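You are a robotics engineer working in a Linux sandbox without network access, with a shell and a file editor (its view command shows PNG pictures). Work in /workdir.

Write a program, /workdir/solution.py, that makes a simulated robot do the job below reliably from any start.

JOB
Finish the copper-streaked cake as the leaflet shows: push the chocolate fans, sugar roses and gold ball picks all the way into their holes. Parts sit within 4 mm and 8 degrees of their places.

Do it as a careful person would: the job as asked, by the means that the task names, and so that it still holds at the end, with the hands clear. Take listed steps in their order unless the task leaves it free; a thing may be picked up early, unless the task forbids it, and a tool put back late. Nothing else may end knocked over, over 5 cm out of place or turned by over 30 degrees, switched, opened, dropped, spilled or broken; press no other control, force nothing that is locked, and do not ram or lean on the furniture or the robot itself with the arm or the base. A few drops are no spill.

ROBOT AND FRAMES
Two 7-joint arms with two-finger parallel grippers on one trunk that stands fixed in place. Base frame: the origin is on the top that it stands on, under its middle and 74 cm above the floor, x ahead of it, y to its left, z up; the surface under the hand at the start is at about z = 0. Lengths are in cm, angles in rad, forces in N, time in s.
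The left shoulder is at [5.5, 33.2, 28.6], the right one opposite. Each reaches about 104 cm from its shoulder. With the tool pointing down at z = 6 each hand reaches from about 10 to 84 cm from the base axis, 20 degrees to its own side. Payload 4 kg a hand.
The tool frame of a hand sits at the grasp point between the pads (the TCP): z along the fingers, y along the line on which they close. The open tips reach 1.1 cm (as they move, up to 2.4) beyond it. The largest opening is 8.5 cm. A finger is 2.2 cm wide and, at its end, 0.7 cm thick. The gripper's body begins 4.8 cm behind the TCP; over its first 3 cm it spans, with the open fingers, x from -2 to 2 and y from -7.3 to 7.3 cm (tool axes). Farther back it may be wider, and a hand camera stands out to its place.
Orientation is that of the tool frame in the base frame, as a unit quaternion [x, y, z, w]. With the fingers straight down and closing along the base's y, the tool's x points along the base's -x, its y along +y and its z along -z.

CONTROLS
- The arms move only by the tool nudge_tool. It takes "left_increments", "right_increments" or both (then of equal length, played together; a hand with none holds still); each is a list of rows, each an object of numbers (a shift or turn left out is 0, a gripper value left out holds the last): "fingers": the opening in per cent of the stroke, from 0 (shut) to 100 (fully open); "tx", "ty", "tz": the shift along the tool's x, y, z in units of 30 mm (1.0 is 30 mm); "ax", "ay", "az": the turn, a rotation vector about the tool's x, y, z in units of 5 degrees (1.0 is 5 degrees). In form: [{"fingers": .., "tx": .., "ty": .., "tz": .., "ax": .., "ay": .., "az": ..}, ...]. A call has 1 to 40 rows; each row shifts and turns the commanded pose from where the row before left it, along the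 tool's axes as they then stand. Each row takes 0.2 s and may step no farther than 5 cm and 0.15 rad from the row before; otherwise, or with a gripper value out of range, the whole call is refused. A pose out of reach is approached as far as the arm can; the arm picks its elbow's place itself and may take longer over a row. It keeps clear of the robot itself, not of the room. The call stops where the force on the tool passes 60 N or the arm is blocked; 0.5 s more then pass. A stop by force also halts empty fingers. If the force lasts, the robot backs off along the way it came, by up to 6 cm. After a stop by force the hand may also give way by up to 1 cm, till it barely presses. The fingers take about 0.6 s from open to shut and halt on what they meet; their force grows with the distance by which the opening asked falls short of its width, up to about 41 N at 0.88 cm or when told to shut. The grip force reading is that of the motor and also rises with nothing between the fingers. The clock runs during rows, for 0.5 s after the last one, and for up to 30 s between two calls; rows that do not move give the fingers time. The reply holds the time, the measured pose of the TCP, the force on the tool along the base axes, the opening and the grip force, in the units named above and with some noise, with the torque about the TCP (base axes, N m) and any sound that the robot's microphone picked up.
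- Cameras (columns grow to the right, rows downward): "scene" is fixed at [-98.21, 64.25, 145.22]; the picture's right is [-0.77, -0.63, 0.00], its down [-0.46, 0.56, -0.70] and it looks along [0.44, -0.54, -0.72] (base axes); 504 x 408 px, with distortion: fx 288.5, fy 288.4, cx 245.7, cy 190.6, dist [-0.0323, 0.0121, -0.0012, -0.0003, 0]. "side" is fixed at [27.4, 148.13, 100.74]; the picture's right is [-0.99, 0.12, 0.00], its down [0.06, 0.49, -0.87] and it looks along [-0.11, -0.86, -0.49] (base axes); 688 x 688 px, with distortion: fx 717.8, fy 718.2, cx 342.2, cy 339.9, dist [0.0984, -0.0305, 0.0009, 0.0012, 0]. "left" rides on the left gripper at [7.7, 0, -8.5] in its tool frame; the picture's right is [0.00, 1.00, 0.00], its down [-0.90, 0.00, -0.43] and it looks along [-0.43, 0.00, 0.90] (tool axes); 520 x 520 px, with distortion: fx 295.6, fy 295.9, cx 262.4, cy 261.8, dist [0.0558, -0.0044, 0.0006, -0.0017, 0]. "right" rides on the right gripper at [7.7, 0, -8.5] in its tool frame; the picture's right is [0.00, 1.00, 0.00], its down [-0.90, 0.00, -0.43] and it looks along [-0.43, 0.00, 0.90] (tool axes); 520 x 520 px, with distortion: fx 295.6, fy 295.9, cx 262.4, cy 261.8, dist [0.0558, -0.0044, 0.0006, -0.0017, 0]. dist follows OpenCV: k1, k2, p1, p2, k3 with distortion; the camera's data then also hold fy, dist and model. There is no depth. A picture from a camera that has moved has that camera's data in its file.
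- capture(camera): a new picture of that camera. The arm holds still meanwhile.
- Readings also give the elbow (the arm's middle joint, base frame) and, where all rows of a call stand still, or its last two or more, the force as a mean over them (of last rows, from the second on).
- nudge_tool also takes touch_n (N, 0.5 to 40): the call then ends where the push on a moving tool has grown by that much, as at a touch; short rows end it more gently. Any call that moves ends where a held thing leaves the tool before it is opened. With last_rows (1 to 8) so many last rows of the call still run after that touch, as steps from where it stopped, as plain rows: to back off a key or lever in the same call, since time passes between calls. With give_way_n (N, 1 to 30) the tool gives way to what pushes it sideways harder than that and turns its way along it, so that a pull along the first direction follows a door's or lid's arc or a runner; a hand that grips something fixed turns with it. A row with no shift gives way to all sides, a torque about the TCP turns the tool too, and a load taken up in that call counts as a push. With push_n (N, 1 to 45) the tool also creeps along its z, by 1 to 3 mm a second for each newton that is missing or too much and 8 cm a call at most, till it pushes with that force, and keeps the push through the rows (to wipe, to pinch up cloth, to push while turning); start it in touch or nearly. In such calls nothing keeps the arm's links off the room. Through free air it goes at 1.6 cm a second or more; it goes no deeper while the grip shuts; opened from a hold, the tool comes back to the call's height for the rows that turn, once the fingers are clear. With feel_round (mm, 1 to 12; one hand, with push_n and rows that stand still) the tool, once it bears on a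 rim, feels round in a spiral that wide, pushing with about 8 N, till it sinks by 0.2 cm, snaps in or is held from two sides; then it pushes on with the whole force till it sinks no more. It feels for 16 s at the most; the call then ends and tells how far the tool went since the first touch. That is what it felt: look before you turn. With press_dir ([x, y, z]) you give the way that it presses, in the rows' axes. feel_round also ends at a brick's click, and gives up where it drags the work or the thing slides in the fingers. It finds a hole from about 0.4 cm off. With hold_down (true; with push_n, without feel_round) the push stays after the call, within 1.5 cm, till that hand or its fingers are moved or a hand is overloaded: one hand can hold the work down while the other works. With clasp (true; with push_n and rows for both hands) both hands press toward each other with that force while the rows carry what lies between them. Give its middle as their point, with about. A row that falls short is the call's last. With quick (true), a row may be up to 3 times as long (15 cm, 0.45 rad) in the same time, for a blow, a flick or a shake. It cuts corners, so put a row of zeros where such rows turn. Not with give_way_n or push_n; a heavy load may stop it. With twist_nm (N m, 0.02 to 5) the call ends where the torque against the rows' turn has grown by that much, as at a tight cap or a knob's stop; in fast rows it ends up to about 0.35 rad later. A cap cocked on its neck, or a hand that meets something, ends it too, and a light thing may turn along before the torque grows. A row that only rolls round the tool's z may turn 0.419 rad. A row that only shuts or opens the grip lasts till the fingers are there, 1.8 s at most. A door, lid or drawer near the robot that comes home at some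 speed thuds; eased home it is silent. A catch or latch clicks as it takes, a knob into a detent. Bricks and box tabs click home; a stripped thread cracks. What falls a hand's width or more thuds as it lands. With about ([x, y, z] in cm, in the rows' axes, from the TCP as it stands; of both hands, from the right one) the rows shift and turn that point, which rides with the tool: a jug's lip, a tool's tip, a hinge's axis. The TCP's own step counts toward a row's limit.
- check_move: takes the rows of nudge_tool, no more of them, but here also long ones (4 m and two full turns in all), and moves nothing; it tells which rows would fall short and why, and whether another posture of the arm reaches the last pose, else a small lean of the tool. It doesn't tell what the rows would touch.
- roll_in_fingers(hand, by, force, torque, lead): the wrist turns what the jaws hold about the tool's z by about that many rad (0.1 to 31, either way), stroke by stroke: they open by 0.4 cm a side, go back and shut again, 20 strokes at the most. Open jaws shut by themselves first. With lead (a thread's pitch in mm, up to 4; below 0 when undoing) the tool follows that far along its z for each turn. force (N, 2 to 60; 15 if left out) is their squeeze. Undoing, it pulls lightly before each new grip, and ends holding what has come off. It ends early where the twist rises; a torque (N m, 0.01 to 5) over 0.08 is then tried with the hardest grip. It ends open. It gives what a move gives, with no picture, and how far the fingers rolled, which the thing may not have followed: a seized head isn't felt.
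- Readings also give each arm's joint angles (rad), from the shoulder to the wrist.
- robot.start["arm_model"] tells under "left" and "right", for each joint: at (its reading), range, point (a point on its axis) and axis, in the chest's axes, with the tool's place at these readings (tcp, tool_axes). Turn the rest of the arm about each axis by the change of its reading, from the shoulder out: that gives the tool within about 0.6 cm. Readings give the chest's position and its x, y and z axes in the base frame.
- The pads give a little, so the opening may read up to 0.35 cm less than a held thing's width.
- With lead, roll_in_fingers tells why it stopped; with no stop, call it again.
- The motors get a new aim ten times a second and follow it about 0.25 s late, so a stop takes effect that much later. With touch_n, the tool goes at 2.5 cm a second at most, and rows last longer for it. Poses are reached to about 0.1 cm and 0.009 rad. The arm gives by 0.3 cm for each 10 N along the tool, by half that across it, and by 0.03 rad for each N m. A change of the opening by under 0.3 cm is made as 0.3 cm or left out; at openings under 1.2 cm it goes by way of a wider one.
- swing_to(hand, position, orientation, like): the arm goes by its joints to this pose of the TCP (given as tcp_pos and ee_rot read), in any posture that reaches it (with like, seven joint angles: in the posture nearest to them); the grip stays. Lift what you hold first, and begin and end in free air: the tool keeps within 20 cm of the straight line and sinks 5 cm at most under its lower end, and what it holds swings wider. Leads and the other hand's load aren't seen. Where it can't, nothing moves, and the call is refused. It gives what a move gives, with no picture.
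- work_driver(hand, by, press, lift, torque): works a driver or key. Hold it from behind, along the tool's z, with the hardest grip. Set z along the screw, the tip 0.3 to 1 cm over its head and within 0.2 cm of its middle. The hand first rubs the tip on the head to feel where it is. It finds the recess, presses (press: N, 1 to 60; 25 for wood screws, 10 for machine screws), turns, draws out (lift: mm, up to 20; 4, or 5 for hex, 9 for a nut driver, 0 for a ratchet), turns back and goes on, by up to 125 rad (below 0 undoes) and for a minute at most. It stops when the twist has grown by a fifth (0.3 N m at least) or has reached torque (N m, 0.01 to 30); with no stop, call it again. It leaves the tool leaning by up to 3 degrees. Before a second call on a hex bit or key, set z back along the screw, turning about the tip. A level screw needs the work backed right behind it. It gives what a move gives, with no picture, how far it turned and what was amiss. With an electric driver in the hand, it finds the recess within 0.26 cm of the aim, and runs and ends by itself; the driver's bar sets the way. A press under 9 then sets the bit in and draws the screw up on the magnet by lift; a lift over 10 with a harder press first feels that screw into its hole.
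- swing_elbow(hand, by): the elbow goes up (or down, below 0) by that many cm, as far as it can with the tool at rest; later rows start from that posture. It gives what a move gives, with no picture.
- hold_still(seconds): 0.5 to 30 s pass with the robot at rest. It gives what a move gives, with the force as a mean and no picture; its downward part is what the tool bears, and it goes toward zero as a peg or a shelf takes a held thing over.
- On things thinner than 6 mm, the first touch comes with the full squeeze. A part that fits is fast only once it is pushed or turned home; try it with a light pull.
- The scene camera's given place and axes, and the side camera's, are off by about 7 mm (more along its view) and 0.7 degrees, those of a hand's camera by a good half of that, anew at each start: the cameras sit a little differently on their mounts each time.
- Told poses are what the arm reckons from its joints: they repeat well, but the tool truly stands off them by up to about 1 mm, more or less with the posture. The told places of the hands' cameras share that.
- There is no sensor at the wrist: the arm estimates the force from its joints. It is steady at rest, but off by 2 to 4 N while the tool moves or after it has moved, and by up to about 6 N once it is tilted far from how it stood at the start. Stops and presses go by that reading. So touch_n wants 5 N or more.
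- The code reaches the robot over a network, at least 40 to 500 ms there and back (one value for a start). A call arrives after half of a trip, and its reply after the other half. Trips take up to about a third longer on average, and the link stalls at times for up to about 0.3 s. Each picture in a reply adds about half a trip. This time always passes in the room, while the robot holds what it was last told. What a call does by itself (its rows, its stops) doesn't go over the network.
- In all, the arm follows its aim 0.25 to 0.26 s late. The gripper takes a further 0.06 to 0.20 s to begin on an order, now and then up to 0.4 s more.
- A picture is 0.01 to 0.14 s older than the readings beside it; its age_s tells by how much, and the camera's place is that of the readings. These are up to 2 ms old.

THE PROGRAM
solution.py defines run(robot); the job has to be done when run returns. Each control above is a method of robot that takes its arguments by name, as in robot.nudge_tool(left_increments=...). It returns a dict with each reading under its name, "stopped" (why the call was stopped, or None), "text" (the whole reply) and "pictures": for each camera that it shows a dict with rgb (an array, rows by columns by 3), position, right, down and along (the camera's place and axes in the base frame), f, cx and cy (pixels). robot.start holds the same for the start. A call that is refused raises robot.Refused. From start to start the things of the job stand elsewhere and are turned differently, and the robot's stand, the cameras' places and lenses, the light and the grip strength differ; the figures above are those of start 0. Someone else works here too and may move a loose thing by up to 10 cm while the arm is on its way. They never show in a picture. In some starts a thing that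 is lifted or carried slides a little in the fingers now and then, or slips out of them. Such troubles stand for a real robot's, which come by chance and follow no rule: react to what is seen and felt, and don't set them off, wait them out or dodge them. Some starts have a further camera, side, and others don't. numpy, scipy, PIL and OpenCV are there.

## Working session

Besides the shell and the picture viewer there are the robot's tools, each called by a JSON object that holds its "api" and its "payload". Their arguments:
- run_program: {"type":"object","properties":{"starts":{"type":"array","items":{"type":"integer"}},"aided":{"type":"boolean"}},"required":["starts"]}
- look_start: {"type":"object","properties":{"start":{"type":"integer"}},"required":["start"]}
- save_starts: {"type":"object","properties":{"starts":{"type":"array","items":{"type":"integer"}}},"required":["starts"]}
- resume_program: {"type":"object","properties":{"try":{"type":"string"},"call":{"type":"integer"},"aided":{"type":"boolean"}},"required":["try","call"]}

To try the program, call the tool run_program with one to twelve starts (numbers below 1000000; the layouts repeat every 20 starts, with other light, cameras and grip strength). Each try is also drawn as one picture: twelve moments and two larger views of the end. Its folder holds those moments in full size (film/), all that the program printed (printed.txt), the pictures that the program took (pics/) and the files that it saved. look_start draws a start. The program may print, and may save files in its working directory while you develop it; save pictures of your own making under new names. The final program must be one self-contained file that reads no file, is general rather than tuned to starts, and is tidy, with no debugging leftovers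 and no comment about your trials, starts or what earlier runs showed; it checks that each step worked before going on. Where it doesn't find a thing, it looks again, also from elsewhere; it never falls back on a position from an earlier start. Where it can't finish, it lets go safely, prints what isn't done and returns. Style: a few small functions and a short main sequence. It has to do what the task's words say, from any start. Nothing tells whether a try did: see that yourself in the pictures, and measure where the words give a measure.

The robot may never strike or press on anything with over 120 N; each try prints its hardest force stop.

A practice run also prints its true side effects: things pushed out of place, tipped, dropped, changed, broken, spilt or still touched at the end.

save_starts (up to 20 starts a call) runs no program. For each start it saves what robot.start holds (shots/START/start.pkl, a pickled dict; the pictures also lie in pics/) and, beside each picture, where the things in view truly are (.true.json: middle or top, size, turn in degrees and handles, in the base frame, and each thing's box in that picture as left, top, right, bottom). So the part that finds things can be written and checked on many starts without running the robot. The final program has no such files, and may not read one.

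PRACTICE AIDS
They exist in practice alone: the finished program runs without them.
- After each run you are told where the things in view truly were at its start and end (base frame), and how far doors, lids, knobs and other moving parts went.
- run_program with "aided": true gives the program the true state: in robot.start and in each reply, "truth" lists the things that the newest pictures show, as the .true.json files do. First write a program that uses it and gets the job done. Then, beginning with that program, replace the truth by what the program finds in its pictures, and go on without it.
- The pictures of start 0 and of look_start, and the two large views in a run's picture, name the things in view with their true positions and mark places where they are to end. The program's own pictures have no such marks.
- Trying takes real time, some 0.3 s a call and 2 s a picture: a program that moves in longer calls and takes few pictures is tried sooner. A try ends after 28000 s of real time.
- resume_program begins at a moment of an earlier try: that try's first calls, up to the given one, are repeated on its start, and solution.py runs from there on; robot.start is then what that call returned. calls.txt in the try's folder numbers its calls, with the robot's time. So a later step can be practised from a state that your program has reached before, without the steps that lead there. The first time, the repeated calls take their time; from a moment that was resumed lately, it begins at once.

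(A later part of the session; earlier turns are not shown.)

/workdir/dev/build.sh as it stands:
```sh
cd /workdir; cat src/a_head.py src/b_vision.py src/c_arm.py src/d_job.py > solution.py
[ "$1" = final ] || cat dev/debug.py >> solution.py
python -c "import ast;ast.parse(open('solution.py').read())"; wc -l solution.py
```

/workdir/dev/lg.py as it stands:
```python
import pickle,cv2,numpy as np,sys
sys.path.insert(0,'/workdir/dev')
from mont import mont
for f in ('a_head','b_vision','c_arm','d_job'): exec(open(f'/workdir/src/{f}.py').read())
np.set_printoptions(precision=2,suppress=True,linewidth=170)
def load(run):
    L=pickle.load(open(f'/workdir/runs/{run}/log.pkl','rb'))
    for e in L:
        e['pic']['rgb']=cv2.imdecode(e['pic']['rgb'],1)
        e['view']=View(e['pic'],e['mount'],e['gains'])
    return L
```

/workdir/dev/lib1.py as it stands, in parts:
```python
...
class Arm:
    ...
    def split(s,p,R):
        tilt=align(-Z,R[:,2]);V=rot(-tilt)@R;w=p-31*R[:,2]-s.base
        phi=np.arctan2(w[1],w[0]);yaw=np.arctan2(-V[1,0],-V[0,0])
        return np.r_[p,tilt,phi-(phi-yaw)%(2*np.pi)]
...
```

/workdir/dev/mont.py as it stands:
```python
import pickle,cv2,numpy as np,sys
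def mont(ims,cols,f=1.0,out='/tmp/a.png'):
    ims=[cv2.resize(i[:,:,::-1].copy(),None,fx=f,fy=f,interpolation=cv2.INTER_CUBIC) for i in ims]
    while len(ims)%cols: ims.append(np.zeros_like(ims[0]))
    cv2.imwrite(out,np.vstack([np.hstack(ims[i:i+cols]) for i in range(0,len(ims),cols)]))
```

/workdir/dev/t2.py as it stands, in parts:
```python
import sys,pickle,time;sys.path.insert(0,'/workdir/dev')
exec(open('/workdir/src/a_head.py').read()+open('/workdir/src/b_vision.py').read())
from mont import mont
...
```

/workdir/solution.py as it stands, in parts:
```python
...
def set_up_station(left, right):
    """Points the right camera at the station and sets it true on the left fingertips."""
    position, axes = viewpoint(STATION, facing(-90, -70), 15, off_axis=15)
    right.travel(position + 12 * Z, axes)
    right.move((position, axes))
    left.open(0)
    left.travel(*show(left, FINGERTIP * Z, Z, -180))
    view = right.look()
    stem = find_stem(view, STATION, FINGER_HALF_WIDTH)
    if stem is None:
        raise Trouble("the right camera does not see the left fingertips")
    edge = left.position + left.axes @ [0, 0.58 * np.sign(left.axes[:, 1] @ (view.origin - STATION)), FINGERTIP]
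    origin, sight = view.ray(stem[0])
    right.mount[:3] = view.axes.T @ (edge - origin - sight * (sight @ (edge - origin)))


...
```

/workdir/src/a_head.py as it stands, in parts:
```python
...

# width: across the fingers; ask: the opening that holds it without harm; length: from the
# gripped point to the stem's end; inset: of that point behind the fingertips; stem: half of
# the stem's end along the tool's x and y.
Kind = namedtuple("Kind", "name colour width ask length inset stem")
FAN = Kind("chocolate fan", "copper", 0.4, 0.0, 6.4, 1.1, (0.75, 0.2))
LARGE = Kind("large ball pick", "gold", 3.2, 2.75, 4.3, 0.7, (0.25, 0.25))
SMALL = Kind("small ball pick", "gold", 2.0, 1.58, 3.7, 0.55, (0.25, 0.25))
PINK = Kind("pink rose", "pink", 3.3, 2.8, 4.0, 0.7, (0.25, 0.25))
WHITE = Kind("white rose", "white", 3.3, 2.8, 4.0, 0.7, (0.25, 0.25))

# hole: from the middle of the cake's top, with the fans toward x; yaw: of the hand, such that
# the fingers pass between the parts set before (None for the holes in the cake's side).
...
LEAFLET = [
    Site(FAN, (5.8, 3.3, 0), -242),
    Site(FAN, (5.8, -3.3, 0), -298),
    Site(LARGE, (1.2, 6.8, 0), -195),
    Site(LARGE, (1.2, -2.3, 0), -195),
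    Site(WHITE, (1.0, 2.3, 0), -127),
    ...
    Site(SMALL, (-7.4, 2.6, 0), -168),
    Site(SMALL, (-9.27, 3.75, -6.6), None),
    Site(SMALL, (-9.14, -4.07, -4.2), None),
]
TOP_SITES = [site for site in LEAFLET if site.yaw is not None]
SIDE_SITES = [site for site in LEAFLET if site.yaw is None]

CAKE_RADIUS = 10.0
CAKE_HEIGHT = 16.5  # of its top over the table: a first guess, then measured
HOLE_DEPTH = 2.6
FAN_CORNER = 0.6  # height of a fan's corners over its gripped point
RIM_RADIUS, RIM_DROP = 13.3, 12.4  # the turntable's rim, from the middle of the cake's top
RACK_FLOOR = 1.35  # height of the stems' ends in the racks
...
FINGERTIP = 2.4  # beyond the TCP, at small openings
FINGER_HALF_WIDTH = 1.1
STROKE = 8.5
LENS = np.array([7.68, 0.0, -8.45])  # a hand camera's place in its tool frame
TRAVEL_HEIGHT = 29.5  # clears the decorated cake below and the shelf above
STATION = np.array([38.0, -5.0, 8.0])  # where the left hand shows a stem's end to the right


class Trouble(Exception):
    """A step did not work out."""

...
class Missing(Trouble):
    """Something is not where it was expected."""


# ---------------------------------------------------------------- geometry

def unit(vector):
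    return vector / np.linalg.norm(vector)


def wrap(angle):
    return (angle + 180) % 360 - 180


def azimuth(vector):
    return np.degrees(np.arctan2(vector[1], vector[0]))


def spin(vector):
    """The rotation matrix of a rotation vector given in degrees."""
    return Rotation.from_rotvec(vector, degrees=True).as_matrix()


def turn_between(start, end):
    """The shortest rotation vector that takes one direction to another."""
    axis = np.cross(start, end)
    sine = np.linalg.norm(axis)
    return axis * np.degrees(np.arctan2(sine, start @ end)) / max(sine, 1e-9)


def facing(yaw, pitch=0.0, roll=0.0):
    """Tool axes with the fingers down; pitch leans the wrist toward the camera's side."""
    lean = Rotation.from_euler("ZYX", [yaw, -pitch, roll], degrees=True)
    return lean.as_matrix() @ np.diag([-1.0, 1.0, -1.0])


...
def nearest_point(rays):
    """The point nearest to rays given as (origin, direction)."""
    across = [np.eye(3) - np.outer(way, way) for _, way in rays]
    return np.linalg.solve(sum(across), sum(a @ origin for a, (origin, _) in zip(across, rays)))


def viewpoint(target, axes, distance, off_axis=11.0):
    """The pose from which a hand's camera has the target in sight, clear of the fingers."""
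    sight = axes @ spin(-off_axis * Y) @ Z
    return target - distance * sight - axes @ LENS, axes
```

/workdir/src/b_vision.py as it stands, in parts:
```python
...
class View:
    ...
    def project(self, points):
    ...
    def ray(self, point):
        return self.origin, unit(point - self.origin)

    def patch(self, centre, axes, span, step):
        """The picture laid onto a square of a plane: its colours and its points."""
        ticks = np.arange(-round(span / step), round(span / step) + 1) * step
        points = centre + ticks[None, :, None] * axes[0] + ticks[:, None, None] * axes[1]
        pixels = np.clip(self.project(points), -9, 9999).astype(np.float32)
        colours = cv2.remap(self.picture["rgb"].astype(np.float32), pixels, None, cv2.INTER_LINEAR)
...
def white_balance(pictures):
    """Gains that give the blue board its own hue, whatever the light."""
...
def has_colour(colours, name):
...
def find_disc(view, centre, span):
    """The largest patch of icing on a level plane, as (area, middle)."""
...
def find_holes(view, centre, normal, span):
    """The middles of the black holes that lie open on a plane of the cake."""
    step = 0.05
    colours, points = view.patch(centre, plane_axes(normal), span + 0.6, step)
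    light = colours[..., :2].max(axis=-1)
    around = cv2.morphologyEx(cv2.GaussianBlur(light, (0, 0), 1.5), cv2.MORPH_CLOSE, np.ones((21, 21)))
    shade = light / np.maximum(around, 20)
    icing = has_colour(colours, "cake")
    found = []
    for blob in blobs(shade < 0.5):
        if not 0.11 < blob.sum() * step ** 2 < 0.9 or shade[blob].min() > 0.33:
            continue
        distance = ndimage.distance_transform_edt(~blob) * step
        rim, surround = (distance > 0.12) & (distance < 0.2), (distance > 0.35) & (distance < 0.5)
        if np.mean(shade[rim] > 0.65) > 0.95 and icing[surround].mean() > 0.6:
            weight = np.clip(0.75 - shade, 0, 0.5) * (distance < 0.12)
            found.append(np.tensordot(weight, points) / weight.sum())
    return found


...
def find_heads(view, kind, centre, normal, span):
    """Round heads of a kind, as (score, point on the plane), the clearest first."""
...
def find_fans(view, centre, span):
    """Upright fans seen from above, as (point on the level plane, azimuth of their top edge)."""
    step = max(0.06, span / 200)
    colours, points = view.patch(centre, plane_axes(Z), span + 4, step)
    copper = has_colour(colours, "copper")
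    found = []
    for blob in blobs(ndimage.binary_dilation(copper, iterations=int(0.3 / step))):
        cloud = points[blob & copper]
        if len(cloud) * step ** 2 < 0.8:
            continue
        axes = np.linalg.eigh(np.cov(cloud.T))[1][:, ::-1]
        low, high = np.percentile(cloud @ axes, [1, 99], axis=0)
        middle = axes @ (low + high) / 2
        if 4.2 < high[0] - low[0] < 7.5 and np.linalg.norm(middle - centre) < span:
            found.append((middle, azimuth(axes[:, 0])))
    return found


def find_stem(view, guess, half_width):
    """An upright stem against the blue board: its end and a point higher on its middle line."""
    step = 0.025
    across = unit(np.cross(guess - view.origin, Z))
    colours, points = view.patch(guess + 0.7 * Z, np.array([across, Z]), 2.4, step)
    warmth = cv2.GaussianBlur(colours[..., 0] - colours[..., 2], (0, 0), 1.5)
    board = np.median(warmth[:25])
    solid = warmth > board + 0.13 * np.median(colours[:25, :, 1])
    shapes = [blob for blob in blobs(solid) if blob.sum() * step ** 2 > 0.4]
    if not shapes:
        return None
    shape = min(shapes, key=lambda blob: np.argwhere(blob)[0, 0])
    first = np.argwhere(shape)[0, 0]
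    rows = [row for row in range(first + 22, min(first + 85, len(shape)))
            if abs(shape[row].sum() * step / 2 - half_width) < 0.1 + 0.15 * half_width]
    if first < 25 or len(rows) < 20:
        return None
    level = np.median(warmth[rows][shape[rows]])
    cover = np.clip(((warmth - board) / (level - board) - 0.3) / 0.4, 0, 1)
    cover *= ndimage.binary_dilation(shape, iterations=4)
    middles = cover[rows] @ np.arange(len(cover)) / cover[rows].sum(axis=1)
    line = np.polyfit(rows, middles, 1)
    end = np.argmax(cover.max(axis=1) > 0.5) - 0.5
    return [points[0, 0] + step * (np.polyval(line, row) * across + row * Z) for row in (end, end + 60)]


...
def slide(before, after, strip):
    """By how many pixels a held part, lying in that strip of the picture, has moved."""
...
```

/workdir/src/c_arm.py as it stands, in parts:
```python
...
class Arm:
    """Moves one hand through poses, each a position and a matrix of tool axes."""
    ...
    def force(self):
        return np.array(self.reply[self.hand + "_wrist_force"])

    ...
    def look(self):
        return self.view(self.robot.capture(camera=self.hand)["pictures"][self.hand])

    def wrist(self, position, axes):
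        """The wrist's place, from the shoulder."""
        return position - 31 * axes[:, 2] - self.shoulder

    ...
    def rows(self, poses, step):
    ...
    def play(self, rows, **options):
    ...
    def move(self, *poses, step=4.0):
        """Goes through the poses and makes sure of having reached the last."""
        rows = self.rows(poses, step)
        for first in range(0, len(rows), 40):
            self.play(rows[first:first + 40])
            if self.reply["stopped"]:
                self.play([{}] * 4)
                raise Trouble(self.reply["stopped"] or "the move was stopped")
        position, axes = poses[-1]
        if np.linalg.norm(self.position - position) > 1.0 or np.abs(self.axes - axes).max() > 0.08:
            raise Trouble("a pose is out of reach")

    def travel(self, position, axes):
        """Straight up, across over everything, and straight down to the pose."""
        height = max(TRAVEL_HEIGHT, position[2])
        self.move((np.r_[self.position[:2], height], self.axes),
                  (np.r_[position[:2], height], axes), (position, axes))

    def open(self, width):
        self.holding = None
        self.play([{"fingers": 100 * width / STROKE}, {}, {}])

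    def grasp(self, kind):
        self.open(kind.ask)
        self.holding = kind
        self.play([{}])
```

View /tmp/a.png

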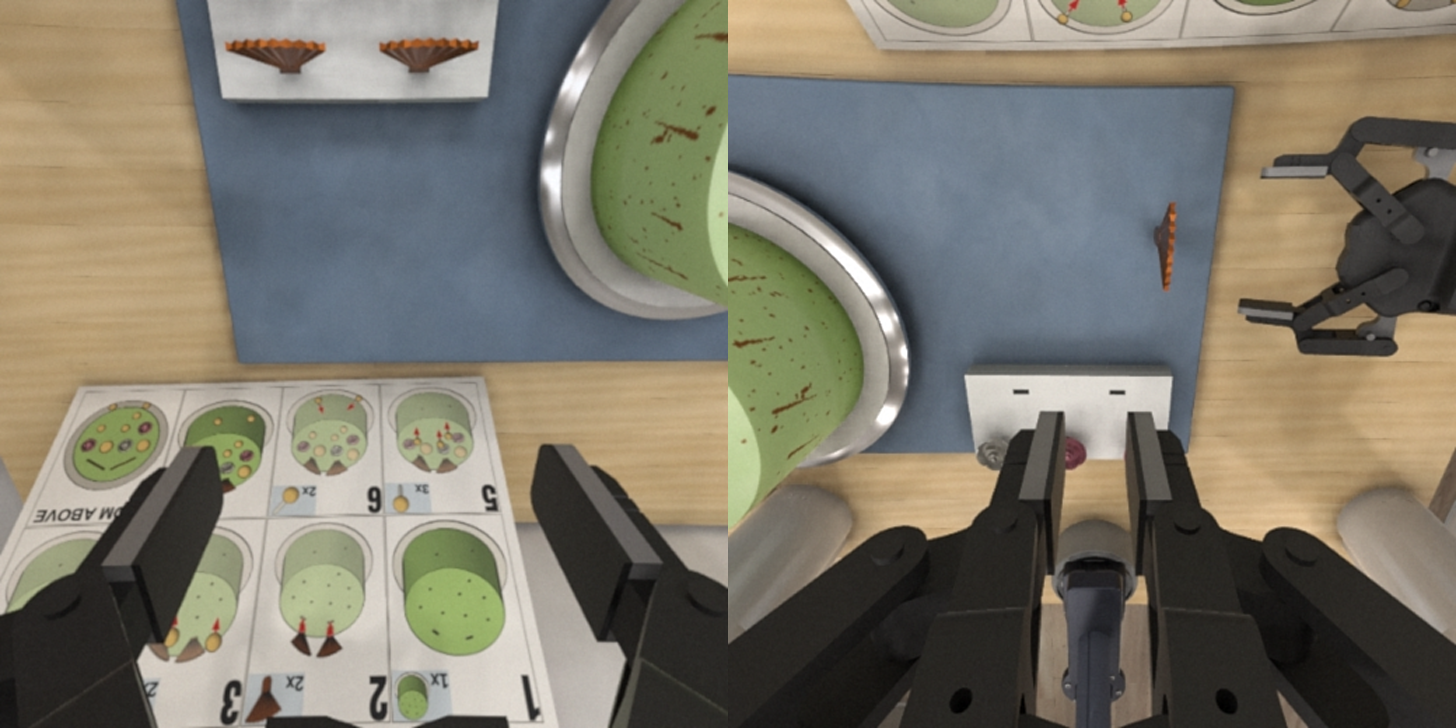

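```bash
cd /workdir && cp -r src /tmp/src_v1 && python - <<'E'
import re
p='src/a_head.py';s=open(p).read()
old=s[s.index('# width: across'):s.index('# hole: from')]
new='''# width: across the fingers; ask: the opening that holds it without harm; length: from the
# gripped point to the stem's end; crown: from that point to the top; inset: of that point
# behind the fingertips; stem: half the size of the stem along the tool's x and y.
Kind = namedtuple("Kind", "name colour width ask length crown inset stem")
FAN = Kind("chocolate fan", "copper", 0.4, 0.0, 6.4, 1.4, 1.1, (0.75, 0.2))
LARGE = Kind("large ball pick", "gold", 3.2, 2.75, 4.3, 1.6, 0.8, (0.25, 0.25))
SMALL = Kind("small ball pick", "gold", 2.0, 1.58, 3.7, 1.0, 0.65, (0.25, 0.25))
PINK = Kind("pink rose", "pink", 3.3, 2.8, 4.0, 1.1, 0.7, (0.25, 0.25))
WHITE = Kind("white rose", "white", 3.3, 2.8, 4.0, 1.1, 0.7, (0.25, 0.25))

'''
s=s.replace(old,new)
s=s.replace('(-9.27, 3.75, -6.6)','(-9.47, 3.83, -6.7)').replace('(-9.14, -4.07, -4.2)','(-9.34, -4.16, -4.3)')
s=s.replace('CAKE_RADIUS = 10.0\n','')
s=s.replace('FINGER_HALF_WIDTH = 1.1\n','FINGER_HALF_WIDTH, FINGER_THICKNESS = 1.1, 0.58\n')
s=s.replace("to the right\n\n\nclass Trouble","to the right\nSIDE_AZIMUTH = 104.0  # where the left hand can reach the cake's side from\n\n\nclass Trouble")
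open(p,'w').write(s)

p='src/b_vision.py';s=open(p).read()
s=s.replace('''        return self.origin, unit(point - self.origin)
''','''        return self.origin, unit(point - self.origin)

    def at_height(self, point, height):
        """The point at that height which lies on the same line of sight."""
        sight = point - self.origin
        return self.origin + sight * (height - self.origin[2]) / sight[2]
''')
s=s.replace("view.patch(guess + 0.7 * Z, np.array([across, Z]), 2.4, step)","view.patch(guess + 0.2 * Z, np.array([across, Z]), 2.6, step)")
open(p,'w').write(s)
E
cat > src/d_job.py <<'E'

# ---------------------------------------------------------------- the cake

class Cake:
    """Where the middle of the cake's top is, how the cake is turned, and what it carries."""

    def __init__(self, centre):
        self.centre, self.yaw, self.filled = centre, 0.0, []

    def mouth(self, site):
        return self.centre + spin(self.yaw * Z) @ site.hole

    def normal(self, site):
        return Z if site in TOP_SITES else unit((self.mouth(site) - self.centre) * [1, 1, 0])

    def head(self, site):
        return self.mouth(site) + (site.kind.length - HOLE_DEPTH) * self.normal(site)

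    def match(self, view, within):
        """The open holes of the top that a view shows, as (site, point)."""
        pairs = []
        for hole in find_holes(view, self.centre, Z, 9.0):
            site = min(TOP_SITES, key=lambda site: distance(self.mouth(site), hole))
            if distance(self.mouth(site), hole) < within and site not in self.filled:
                pairs.append((site, hole))
        return pairs

    def follow(self, pairs):
        """The turntable runs freely, so the yaw is taken anew from the holes in sight."""
        def arm(point):
            return complex(*(point - self.centre)[:2])

        turns = [arm(hole) * arm(self.mouth(site)).conjugate() for site, hole in pairs]
        self.yaw += np.angle(sum(turns), deg=True)


def find_yaw(view, cake):
    """The yaw at which the leaflet's holes and the parts set so far fit the marks on the icing."""
    icing = has_colour(view.picture["rgb"] * np.float32(view.gains), "cake")
    marks = cv2.GaussianBlur(np.float32(~icing), (0, 0), 4)
    offsets = np.array([cake.head(site) if site in cake.filled else cake.mouth(site)
                        for site in TOP_SITES]) - cake.centre
    fits = []
    for turn in range(360):
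        pixels = view.project(cake.centre + offsets @ spin(turn * Z).T)
        fits.append(np.sqrt(ndimage.map_coordinates(marks, pixels.T[::-1], order=1)).sum())
    return wrap(cake.yaw + np.argmax(ndimage.gaussian_filter1d(fits, 3, mode="wrap")))


def locate_cake(left, cake):
    """Looks straight down on the cake for its middle and its yaw."""
    for _ in range(4):
        left.travel(*viewpoint(cake.centre, facing(-180, -10), 24))
        view = left.look()
        area, middle = find_disc(view, cake.centre, 22)
        if area < 100:
            raise Trouble("the cake is not in sight")
        shift = distance(middle, cake.centre)
        if shift > 0.5:
            cake.centre = middle
        if shift < 1.5:
            break
    cake.yaw = find_yaw(view, cake)
    cake.follow(cake.match(view, 1.0))


def calibrate(left, cake):
    """Views the holes from all round, and solves for the camera's mount and the cake's pose."""
    sightings = []

    def misfit(guess):
        left.mount, cake.centre, cake.yaw = guess[:6], guess[6:9], guess[9]
        gaps = [left.view(picture).project(np.array([cake.mouth(site) for site in sites])) - pixels
                for picture, sites, pixels in sightings]
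        return np.r_[np.concatenate(gaps).ravel(), 0.4 * left.mount]

    for lean in [(-180, 0, 0), (-90, 0, 0), (-90, 25, 0), (-180, 0, 25), (-180, 30, 0),
                 (-180, 0, -25), (-270, 25, 0), (-270, 0, 0)]:
        left.move(viewpoint(cake.centre, facing(*lean), 20))
        view = left.look()
        pairs = cake.match(view, 1.7)
        if len(pairs) >= 4:
            sites, holes = zip(*pairs)
            sightings.append((view.picture, sites, view.project(np.array(holes))))
            best = least_squares(misfit, np.r_[left.mount, cake.centre, cake.yaw], loss="soft_l1").x
            error = np.abs(misfit(best)).mean()
    if len(sightings) < 5 or error > 1.0:
        raise Trouble("the cake's holes do not match the leaflet")


def turn_cake(left, cake, yaw):
    """Presses the shut fingertips on the turntable's rim and leads it round to that yaw."""
    def on_rim(angle, lift):
        axes = facing(angle - 180, 20)
        corner = cake.centre + spin(angle * Z) @ [RIM_RADIUS, 0, lift - RIM_DROP]
        return corner - axes @ [FINGER_HALF_WIDTH, 0, FINGERTIP], axes

    for _ in range(6):
        locate_cake(left, cake)
        stroke = np.clip(wrap(yaw - cake.yaw), -85, 85)
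        if abs(stroke) < 8:
            return
        angles = RIM_AZIMUTH + stroke * np.linspace(-0.5, 0.5, int(abs(stroke) / 5) + 2)
        left.open(0)
        left.travel(*on_rim(angles[0], 1.2))
        left.play(left.rows([on_rim(angles[0], -0.5)], 0.2), touch_n=7)
        left.play(left.rows([on_rim(angle, 0) for angle in angles[1:]], 4.0), push_n=10)
        left.move(on_rim(angles[-1], 3))
    raise Trouble("the turntable does not follow")


# ---------------------------------------------------------------- taking a part

# point: where it is to be gripped; heading: of a fan's top edge.
Part = namedtuple("Part", "kind point heading")


def scan(left, reach):
    """Pictures of the table along a line in front of the left arm."""
    pictures = []
    for y in (60, 30, 0):
        left.travel(np.array([reach, y, TRAVEL_HEIGHT]), facing(-180))
        pictures.append(left.look().picture)
    return pictures


def find_parts(view, kind, centre, normal, span):
    """Parts of a kind about a point and at its height, as (score, Part), the clearest first."""
    if kind is FAN:
        return [(0.6, Part(kind, point - FAN_CORNER * Z, heading))
                for point, heading in find_fans(view, centre + FAN_CORNER * Z, span)]
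    return [(score, Part(kind, view.at_height(point, centre[2]), None))
            for score, point in find_heads(view, kind, centre, normal, span)]


def take_stock(left, cake, pictures):
    """The parts that stand in the racks."""
    seen, stock = [], []
    for view in map(left.view, pictures):
        for kind in (FAN, LARGE, SMALL, PINK, WHITE):
            height = cake.centre[2] - CAKE_HEIGHT + RACK_FLOOR + kind.length
            seen += find_parts(view, kind, np.r_[view.origin[:2] - [3, 0], height], Z, 20)
    for score, part in sorted(seen, key=lambda item: -item[0]):
        off_cake = distance(part.point[:2], cake.centre[:2]) > RIM_RADIUS + 2
        if score > 0.4 and off_cake and all(distance(part.point, o.point) > 2.5 for o in stock):
            stock.append(part)
    return stock


def choose_part(left, cake, kind, stock):
    """The next part of a kind. If none is known, the table is searched from several lines."""
    for reach in (20, 28, 14, 36):
        if all(part.kind is not kind for part in stock):
            stock[:] = take_stock(left, cake, scan(left, reach))
    parts = [part for part in stock if part.kind is kind]
    if not parts:
        raise Lacking(f"no {kind.name} stands ready")
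    return max(parts, key=lambda part: distance(part.point, left.shoulder))


def grip_point(kind):
    return (FINGERTIP - kind.inset) * Z


def grasp_axes(left, cake, site, part):
    """Upright and turned as for setting, but leaning for the cake's side or close to the shoulder."""
    if site in SIDE_SITES or np.linalg.norm(left.wrist(part.point + Z, facing(0))) < 25.5:
        return facing(azimuth(left.shoulder - part.point), 15)
    yaw = site.yaw + cake.yaw
    if part.kind is FAN:
        yaw = part.heading + 180 * round((yaw - part.heading) / 180)
    return facing(yaw)


def pick(left, cake, site, part):
    """Takes a part out of its rack. Returns how it should lie in the fingers."""
    kind = part.kind

    def over(lift):
        axes = grasp_axes(left, cake, site, part)
        return part.point + lift * Z - axes @ grip_point(kind), axes

    left.open(kind.width + 1.4)
    left.travel(*over(4.5))
    for _ in range(3):
        view = left.look()
        found = find_parts(view, kind, part.point, unit(view.origin - part.point), 2.0)
        if not found:
            raise Missing(f"the {kind.name} is not where it was")
        expected, part = part.point, found[0][1]
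        if distance(expected, part.point) < 0.6:
            break
        left.move(over(4.5))
    left.move(over(1.5))
    left.move(over(0), step=1.0)
    left.grasp(kind)
    way = -left.axes[2]
    left.move(over(3.0), step=0.5)
    return Hold(grip_point(kind) + kind.length * way, way, None, None)


def lay_down(left):
    """Lets go of a held part just over the board."""
    position, axes = show(grip_point(left.holding) + left.holding.length * Z, Z, -180)
    left.travel(position - (STATION[2] - RACK_FLOOR - 0.5) * Z, axes)
    left.open(STROKE / 2)


# ---------------------------------------------------------------- measuring a held part

# tip, way: the stem's end and direction in the tool frame; view, strip: how the left camera
# saw the part while they were measured.
Hold = namedtuple("Hold", "tip way view strip")


def show(point, way, yaw):
    """The pose that has a point of the tool frame at the station, with that way upright."""
    axes = facing(yaw) @ spin(turn_between(way, Z))
    return STATION - axes @ point, axes


def set_up_station(left, right):
    """Points the right camera at the station and sets it true on the left fingertips."""
    position, axes = viewpoint(STATION, facing(-90, -70), 15, off_axis=15)
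    right.travel(position + 12 * Z, axes)
    right.move((position, axes))
    left.open(0)
    left.travel(*show(FINGERTIP * Z, Z, -180))
    view = right.view(right.look().picture)
    end, _ = find_stem(view, STATION, FINGER_HALF_WIDTH)
    near_side = np.sign(left.axes[:, 1] @ (view.origin - STATION))
    edge = left.position + left.axes @ [0, near_side * FINGER_THICKNESS, FINGERTIP]
    origin, sight = view.ray(end)
    right.mount[:3] += view.axes.T @ (edge - origin - sight * (sight @ (edge - origin)))


def sight_stem(left, right, half_width):
    """In the left tool's frame: the ray to the stem's end, and the normal of the stem's plane."""
    view = right.look()
    points = np.array([view.origin, *find_stem(view, STATION, half_width)])
    eye, end, upper = (points - left.position) @ left.axes
    return eye, end - eye, unit(np.cross(end - eye, upper - eye))


def strip_of(view, left, tip, way):
    """The strip of the left camera's picture that the held part fills, as two corners."""
    kind = left.holding
    head = tip - kind.length * way
    top, middle = view.project(left.position + np.array([tip, head]) @ left.axes.T)
    radius = max(kind.width / 2, kind.crown) * view.picture["f"] / distance(head, LENS)
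    half = 4 if kind is FAN else 0.7 * radius
    corners = [middle[0] - half, top[1] - 4], [middle[0] + half + 1, middle[1] + radius + 4]
    return np.round(corners).astype(int)


def measure(left, right, guess):
    """Shows the held part to the right camera from two sides, to find how its stem lies."""
    along_x, along_y = left.holding.stem
    left.travel(*show(guess.tip, guess.way, -90))
    first_eye, _, first_normal = sight_stem(left, right, along_y)
    left.move(show(guess.tip, guess.way, -180))
    view = left.look()
    eye, sight, normal = sight_stem(left, right, along_x)
    tip = eye + sight * (first_normal @ (first_eye - eye)) / (first_normal @ sight)
    way = unit(np.cross(first_normal, normal))
    way *= np.sign(way @ guess.way)
    return Hold(tip, way, view, strip_of(view, left, tip, way))


def check_hold(hold, view, pixels):
    if slide(hold.view, view, hold.strip) > pixels:
        raise Trouble("the part has slid in the fingers")


# ---------------------------------------------------------------- setting a part

def setting_axes(cake, site, way):
    """The hand's axes that put a stem, lying that way in the tool frame, along the site's hole."""
    normal = cake.normal(site)
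    if site in TOP_SITES:
        axes = facing(site.yaw + cake.yaw)
    else:  # rolled, to keep the last joint off its stop
        axes = spin(35 * normal) @ facing(azimuth(normal), -75)
    return spin(turn_between(axes @ way, -normal)) @ axes


def side_waypoints(cake, site, pose):
    """From an upright hand over the table down to one beside a pose at the cake's side."""
    normal = cake.normal(site)
    above = np.r_[(cake.mouth(site) + 11 * normal)[:2], TRAVEL_HEIGHT]
    beside = pose[0] + 3 * normal + 5 * np.cross(Z, normal) + 2 * Z
    return (above, facing(-180)), (beside, pose[1])


def sight_hole(view, cake, site, within):
    mouth = cake.mouth(site)
    holes = find_holes(view, mouth, cake.normal(site), within)
    hole = min(holes, key=lambda hole: distance(hole, mouth), default=None)
    if hole is None or distance(hole, mouth) > within:
        raise Missing("the hole is not in sight")
    return hole


def approach(left, cake, site, hold):
    """Brings the stem before its hole. Returns the hole's mouth as seen from there, and the view."""
    def hover():
        axes = setting_axes(cake, site, hold.way)
        aside = (site.kind.stem[0] + 0.2) * X  # so that the stem does not hide the hole
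        return cake.mouth(site) + 2.6 * cake.normal(site) - axes @ (hold.tip + aside), axes

    if site in TOP_SITES:
        left.travel(*hover())
        view = left.look()
        cake.follow(cake.match(view, 1.2))
        return sight_hole(view, cake, site, 0.5), view
    above, beside = side_waypoints(cake, site, hover())
    left.travel(*above)
    left.move(beside)
    view = left.look()
    mouth = sight_hole(view, cake, site, 1.8)
    first_ray = view.ray(mouth)
    cake.follow([(site, mouth)])
    left.move(hover())
    view = left.look()
    mouth = nearest_point([first_ray, view.ray(sight_hole(view, cake, site, 0.6))])
    cake.follow([(site, mouth)])
    return mouth, view


def withdraw(left, cake, site):
    """Backs off along the hole's axis, and from the cake's side on up to an upright hand."""
    normal = cake.normal(site)
    height = (left.position + FINGERTIP * left.axes[:, 2] - cake.mouth(site)) @ normal
    pose = left.position + max(5.5 - height, 0) * normal, left.axes
    left.move(pose, step=1.0)
    if site in SIDE_SITES:
        left.move(*side_waypoints(cake, site, pose)[::-1])


def insert(left, cake, site, hold):
    """Leads the stem into its hole by small steps, watching the part and the force, and lets go."""
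    mouth, view = approach(left, cake, site, hold)
    normal, axes = cake.normal(site), setting_axes(cake, site, hold.way)
    fingertips = np.array([[side * FINGER_HALF_WIDTH, 0, FINGERTIP] for side in (-1, 1)])
    deepest = min(HOLE_DEPTH, ((hold.tip - fingertips) @ hold.way).min() - 0.1)

    def advance(*depths, limit=np.inf):
        for depth in depths:
            left.move((mouth - depth * normal - axes @ hold.tip, axes), step=0.35)
            if left.force @ normal > limit:
                raise Trouble("the stem meets resistance")

    check_hold(hold, view, 0.8)
    advance(-1.2, -0.4)
    check_hold(hold, left.look(), 0.8)
    limit = left.force @ normal + 3.5
    advance(0.1, 0.4, 0.7, limit=limit)
    check_hold(hold, left.look(), 2.5)
    advance(1.0, 1.4, 1.9, limit=limit)
    advance(deepest)
    check_hold(hold, left.look(), 6.0)
    left.open(site.kind.width + 0.45)
    left.move((left.position + 4 * normal, axes), step=1.0)


def misplacement(view, cake, site):
    """How far the part at a site is seen off its place, across the line of sight."""
    origin, sight = view.ray(cake.head(site))
    found = find_parts(view, site.kind, cake.head(site), -sight, 1.5)
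    return np.linalg.norm(np.cross(found[0][1].point - origin, sight)) if found else np.inf


def push_home(left, cake, site):
    """Pushes a part that stands proud in with the shut fingertips."""
    normal, axes = cake.normal(site), setting_axes(cake, site, Z)
    touch = cake.head(site) + (site.kind.crown + FINGERTIP) * normal
    left.move((touch + 2.5 * normal, axes))
    left.open(0)
    left.move((touch + 0.05 * normal, axes), step=0.3)
    left.move((touch + 3 * normal, axes), step=1.0)
    left.open(site.kind.width + 0.45)


def sits_home(left, cake, site):
    """Looks at the part just set, from farther off if need be, and pushes it on if it is proud."""
    for _ in range(3):
        off = misplacement(left.look(), cake, site)
        if off < (0.4 if site in TOP_SITES else 0.2):
            return True
        if off < 1.5:
            push_home(left, cake, site)
        else:
            left.move((left.position + 1.5 * cake.normal(site), left.axes))
    return False


def set_part(left, right, cake, site, hold):
    """Measures the held part and sets it, beginning anew whenever it has moved in the fingers."""
    for _ in range(8):
        try:
            hold = measure(left, right, hold)
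            try:
                insert(left, cake, site, hold)
                cake.filled.append(site)
                return sits_home(left, cake, site)
            finally:
                withdraw(left, cake, site)
        except Trouble as trouble:
            if not left.holding:
                raise
            print(f"{site.kind.name}: {trouble}; trying again")
            if isinstance(trouble, Missing):
                locate_cake(left, cake)
    lay_down(left)
    raise Trouble("the stem does not go in")


def fill(left, right, cake, site, stock):
    """Fetches a part for a site and sets it. Returns whether it was seen sitting home."""
    for _ in range(6):
        try:
            part = choose_part(left, cake, site.kind, stock)
            hold = pick(left, cake, site, part)
            stock[:] = [other for other in stock if other is not part]
            return set_part(left, right, cake, site, hold)
        except Trouble as trouble:
            print(f"{site.kind.name}: {trouble}")
            if left.holding:
                lay_down(left)
            if site in cake.filled or isinstance(trouble, Lacking):
                break
            if isinstance(trouble, Missing):
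                stock.clear()
    return False


# ---------------------------------------------------------------- the main sequence

def prepare(left, right):
    """Finds the cake and the parts, and sets both cameras true."""
    right.travel(STATION * [1, 1, 0] + [-2, -11, TRAVEL_HEIGHT], facing(-90))
    for reach in (20, 32, 44):
        pictures = scan(left, reach)
        left.gains = white_balance(pictures)
        discs = [find_disc(view, np.r_[view.origin[:2], CAKE_HEIGHT], 30)
                 for view in map(left.view, pictures)]
        cake = Cake(max(discs, key=lambda disc: disc[0])[1])
        try:
            locate_cake(left, cake)
            calibrate(left, cake)
            set_up_station(left, right)
            return cake, take_stock(left, cake, pictures)
        except Trouble as trouble:
            print(trouble)
    raise Trouble("the work could not be sighted")


def clear(arm):
    """Lets go of anything held and lifts the hand clear."""
    try:
        if arm.holding:
            lay_down(arm)
        arm.move((np.r_[arm.position[:2], TRAVEL_HEIGHT], arm.axes))
    except Trouble as trouble:
        print(f"The {arm.hand} hand is not clear: {trouble}")


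def run(robot):
    left, right = Arm(robot, "left"), Arm(robot, "right")
    done = []
    try:
        cake, stock = prepare(left, right)
        first_yaw = cake.yaw
        done += [site for site in TOP_SITES if fill(left, right, cake, site, stock)]
        turn_cake(left, cake, SIDE_AZIMUTH - azimuth(np.sum([s.hole for s in SIDE_SITES], axis=0)))
        done += [site for site in SIDE_SITES if fill(left, right, cake, site, stock)]
        turn_cake(left, cake, first_yaw)
    except Trouble as trouble:
        print(f"Stopped early: {trouble}")
    clear(left)
    clear(right)
    for number, site in enumerate(LEAFLET, 1):
        if site not in done:
            print(f"Not done: part {number} of the leaflet, a {site.kind.name}")
E
python - <<'E'
p='/workdir/src/a_head.py';s=open(p).read()
s=s.replace('''def wrap(angle):''','''def distance(one, other):
    return np.linalg.norm(one - other)


def wrap(angle):''')
s=s.replace('''    """Something is not where it was expected."""
''','''    """Something is not where it was expected."""


class Lacking(Trouble):
    """A search of the whole table has not turned up the part."""
''')
s=s.replace("SIDE_AZIMUTH = 104.0  # where the left hand can reach the cake's side from\n","SIDE_AZIMUTH, RIM_AZIMUTH = 104.0, 43.0  # where the left hand can work at the side and the rim\n")
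open(p,'w').write(s)
p='/workdir/src/b_vision.py';s=open(p).read()
s=s.replace('''        distance = ndimage.distance_transform_edt(~blob) * step
        rim, surround = (distance > 0.12) & (distance < 0.2), (distance > 0.35) & (distance < 0.5)''','''        gap = ndimage.distance_transform_edt(~blob) * step
        rim, surround = (gap > 0.12) & (gap < 0.2), (gap > 0.35) & (gap < 0.5)''').replace("(distance < 0.12)","(gap < 0.12)")
s=s.replace("np.linalg.norm(middle - centre) < span","distance(middle, centre) < span")
s=s.replace('''    if not shapes:
        return None
''','''    if not shapes:
        raise Trouble("the right camera sees nothing at the station")
''').replace('''    if first < 25 or len(rows) < 20:
        return None
''','''    if first < 25 or len(rows) < 20:
        raise Trouble("the right camera does not make out the stem")
''')
open(p,'w').write(s)
p='/workdir/src/d_job.py';s=open(p).read()
s=s.replace("    view = right.view(right.look().picture)\n","    view = right.look()\n")
open(p,'w').write(s)
p='/workdir/src/c_arm.py';s=open(p).read()
s=s.replace('''                self.play([{}] * 4)
                raise Trouble(self.reply["stopped"] or "the move was stopped")''','''                reason = self.reply["stopped"]
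                self.play([{}] * 4)
                raise Trouble(reason)''')
s=s.replace("np.linalg.norm(self.position - position) > 1.0","distance(self.position, position) > 1.0")
open(p,'w').write(s)
E
cat > dev/debug.py <<'E'

# ---- development logging (not part of the final program)
import pickle as _pk, sys as _sys, time as _time, traceback as _tb
np.set_printoptions(precision=2,suppress=True,linewidth=170)
_LOG=[];_S={'truth':None,'t':0};_MOV=[]
_look=Arm.look
def _look2(self):
    r=self.robot.capture(camera=self.hand);v=self.view(r['pictures'][self.hand]);L=_S['left']
    _LOG.append(dict(fn=_sys._getframe(1).f_code.co_name,hand=self.hand,pic=v.picture,mount=np.array(self.mount),gains=self.gains,t=_S['t'],p=L.position,R=L.axes,site=_S.get('site'),truth=_S['truth'],cake=(_S['cake'].centre.copy(),_S['cake'].yaw) if 'cake' in _S else None));return v
Arm.look=_look2
_play=Arm.play
def _play2(self,rows,**k):
    if self.hand=='left':_S['left']=self
    try:_play(self,rows,**k)
    finally:
        _S['t']=self.reply['time'];_S['truth']=self.reply.get('truth');fn=_sys._getframe(2).f_code.co_name
        _MOV.append(dict(t=_S['t'],fn=fn,hand=self.hand,site=_S.get('site'),p=self.position,R=self.axes,F=self.force,w=self.reply[self.hand+'_width'],g=self.reply[self.hand+'_grasp_force'],truth=_S['truth'],stopped=self.reply['stopped']))
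        if fn=='advance':_p('%.1f'%(self.force@_S['cake'].normal(LEAFLET[_S['site']])))
        e=[l for l in self.reply['text'].split('\n') if not l.startswith(('left','right','time','chest','head pan','truth'))]
        if e and not k: print('  !!',_S['t'],fn,str(e)[:160])
Arm.play=_play2
def _near(p):
    T=[t for t in _S['truth'] or [] if 'size' in t and 'cake' not in t['name'] and 'turnt' not in t['name']]
    return min(T,key=lambda t:np.linalg.norm(np.array(t['centre'])-p)) if T else None
def _wrap(name,after=None,before=None):
    f=globals()[name]
    def g(*a,**k):
        if before: before(*a)
        r=f(*a,**k)
        if after: after(r,*a)
        return r
    globals()[name]=g
_OUT=open('trace.txt','w')
_print=print
def print(*a,**k):
    _print(*a,**k,file=_OUT);_OUT.flush()
    if _sys._getframe(1).f_code.co_name not in('_p','<lambda>'):_print(f"[#{_S.get('site')} t{_S['t']:.0f}]",*a,**k)
def _p(*a): print(*a,end=' ')
_wrap('calibrate',lambda r,l,c:print('cal',l.mount,c.centre,round(c.yaw,2),l.gains))
_wrap('set_up_station',lambda r,l,ri:print('station',ri.mount[:3]))
_wrap('take_stock',lambda r,*a:print('stock',[(p.kind.name[:2],*p.point[:2].round(1).tolist()) for p in r]))
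_wrap('locate_cake',lambda r,l,c:print('cake',c.centre,round(c.yaw,1)),lambda l,c:_S.update(cake=c))
def _fill(l,r,c,site,st): _S['site']=LEAFLET.index(site);_p(f"#{_S['site']} t{_S['t']:.0f}")
_wrap('fill',lambda *a:print(),_fill)
_wrap('pick',lambda r,*a:_S.update(h0=r))
def _insp(h,l,r,g):
    h0=_S['h0'];_p('| tip',h.tip-h0.tip,'tilt',turn_between(h0.way,h.way)[:2].round(1),'N',l.reply['left_grasp_force'])
    _LOG[-1]['hold']=(h.tip,h.way,h.strip)
_wrap('measure',_insp)
_wrap('approach',lambda r,l,c,s,h:_p('hole',r[0]-c.mouth(s),'yaw %.1f'%c.yaw))
_wrap('slide',lambda r,*a:_p('<%.1f>'%r))
def _mis(r,v,c,s):
    t=_near(c.mouth(s));_p('off %.2f'%r,*((t['centre'],t['tilt']) if t else ()))
_wrap('misplacement',_mis)
_wrap('push_home',lambda *a:_p('PUSH'))
_run=run
def run(robot):
    try:_run(robot)
    except Exception:_tb.print_exc(file=_sys.stdout)
    finally:
        for e in _LOG: e['pic']=dict(e['pic'],rgb=cv2.imencode('.png',e['pic']['rgb'])[1])
        _pk.dump(_LOG,open('log.pkl','wb'));_pk.dump(_MOV,open('mov.pkl','wb'));_OUT.close()
E
sh dev/build.sh; python -m pyflakes solution.py 2>&1 | head; df -h /workdir | tail -1; du -sh runs/011_start0
```

```text
973 solution.py
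python3.13: No module named pyflakes
/dev/vda        252G  1.9G   80G   3% /
121M	runs/011_start0
```

```bash
cd /workdir && python - <<'E'
exec(open('/workdir/dev/lg.py').read())
L=load('011_start0')
bad=0
for i,e in enumerate(L):
    if e['hand']=='right' and e['site'] is not None:
        k=LEAFLET[e['site']].kind
        hw=k.stem[0] if L[i-1]['hand']=='left' and L[i-1]['fn']=='inspect' else k.stem[1]
        try: r=find_stem(e['view'],STATION,hw)[0]
        except Trouble as t: r=t;bad+=1
        print(i,r,end='; ')
    if e['fn']=='set_up_station': print(find_stem(e['view'],STATION,1.1))
    if e['fn']=='locate_cake':
        c=Cake(np.array([29.22,29.97,16.54]));c.yaw=17;c.filled=LEAFLET[:e['site']+(e['site']>=9)] if e['site'] else []
        print('\nyaw',find_yaw(e['view'],c))
print(bad)
E
```

```text
yaw -1

yaw -1
[array([38.31, -5.  ,  7.79]), array([38.31, -5.  ,  9.29])]
15 [37.97 -5.    7.69]; 17 [38.08 -5.    7.99]; 24 [37.91 -5.    7.71]; 26 [38.13 -5.    7.99]; 
yaw -1
29 [38.22 -5.    7.21]; 31 [38.07 -5.    6.71]; 32 [37.92 -5.    6.64]; 33 [37.96 -5.    6.59]; 34 [37.93 -5.    6.64]; 35 [38.   -5.    6.69]; 41 [37.83 -5.    7.24]; 43 [37.89 -5.    7.51]; 50 [38.21 -5.    8.81]; 52 [38.   -5.    8.36]; 54 [37.98 -5.    8.84]; 56 [37.94 -5.    8.64]; 63 [37.98 -5.    7.69]; 65 [37.88 -5.    7.86]; 67 [38.26 -5.    8.16]; 69 [37.86 -5.    8.14]; 79 [38.07 -5.    8.01]; 81 [37.95 -5.    7.91]; 88 [38.09 -5.    7.91]; 90 [37.78 -5.    7.84]; 94 [38.1  -5.    7.74]; 96 [37.53 -4.99  7.96]; 103 [37.87 -5.    7.79]; 105 [37.69 -5.    8.16]; 112 [38.01 -5.    8.19]; 114 [37.92 -5.    8.11]; 121 [38.56 -5.01  8.04]; 123 [37.98 -5.    7.89]; 130 [37.67 -5.    7.89]; 132 [38.14 -5.    8.04]; 
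yaw -2

yaw -77
141 [38.28 -5.    7.74]; 143 [38.04 -5.    7.86]; 152 [37.87 -5.    7.96]; 154 [37.85 -5.    8.14]; 
yaw -78

yaw 1
0
```

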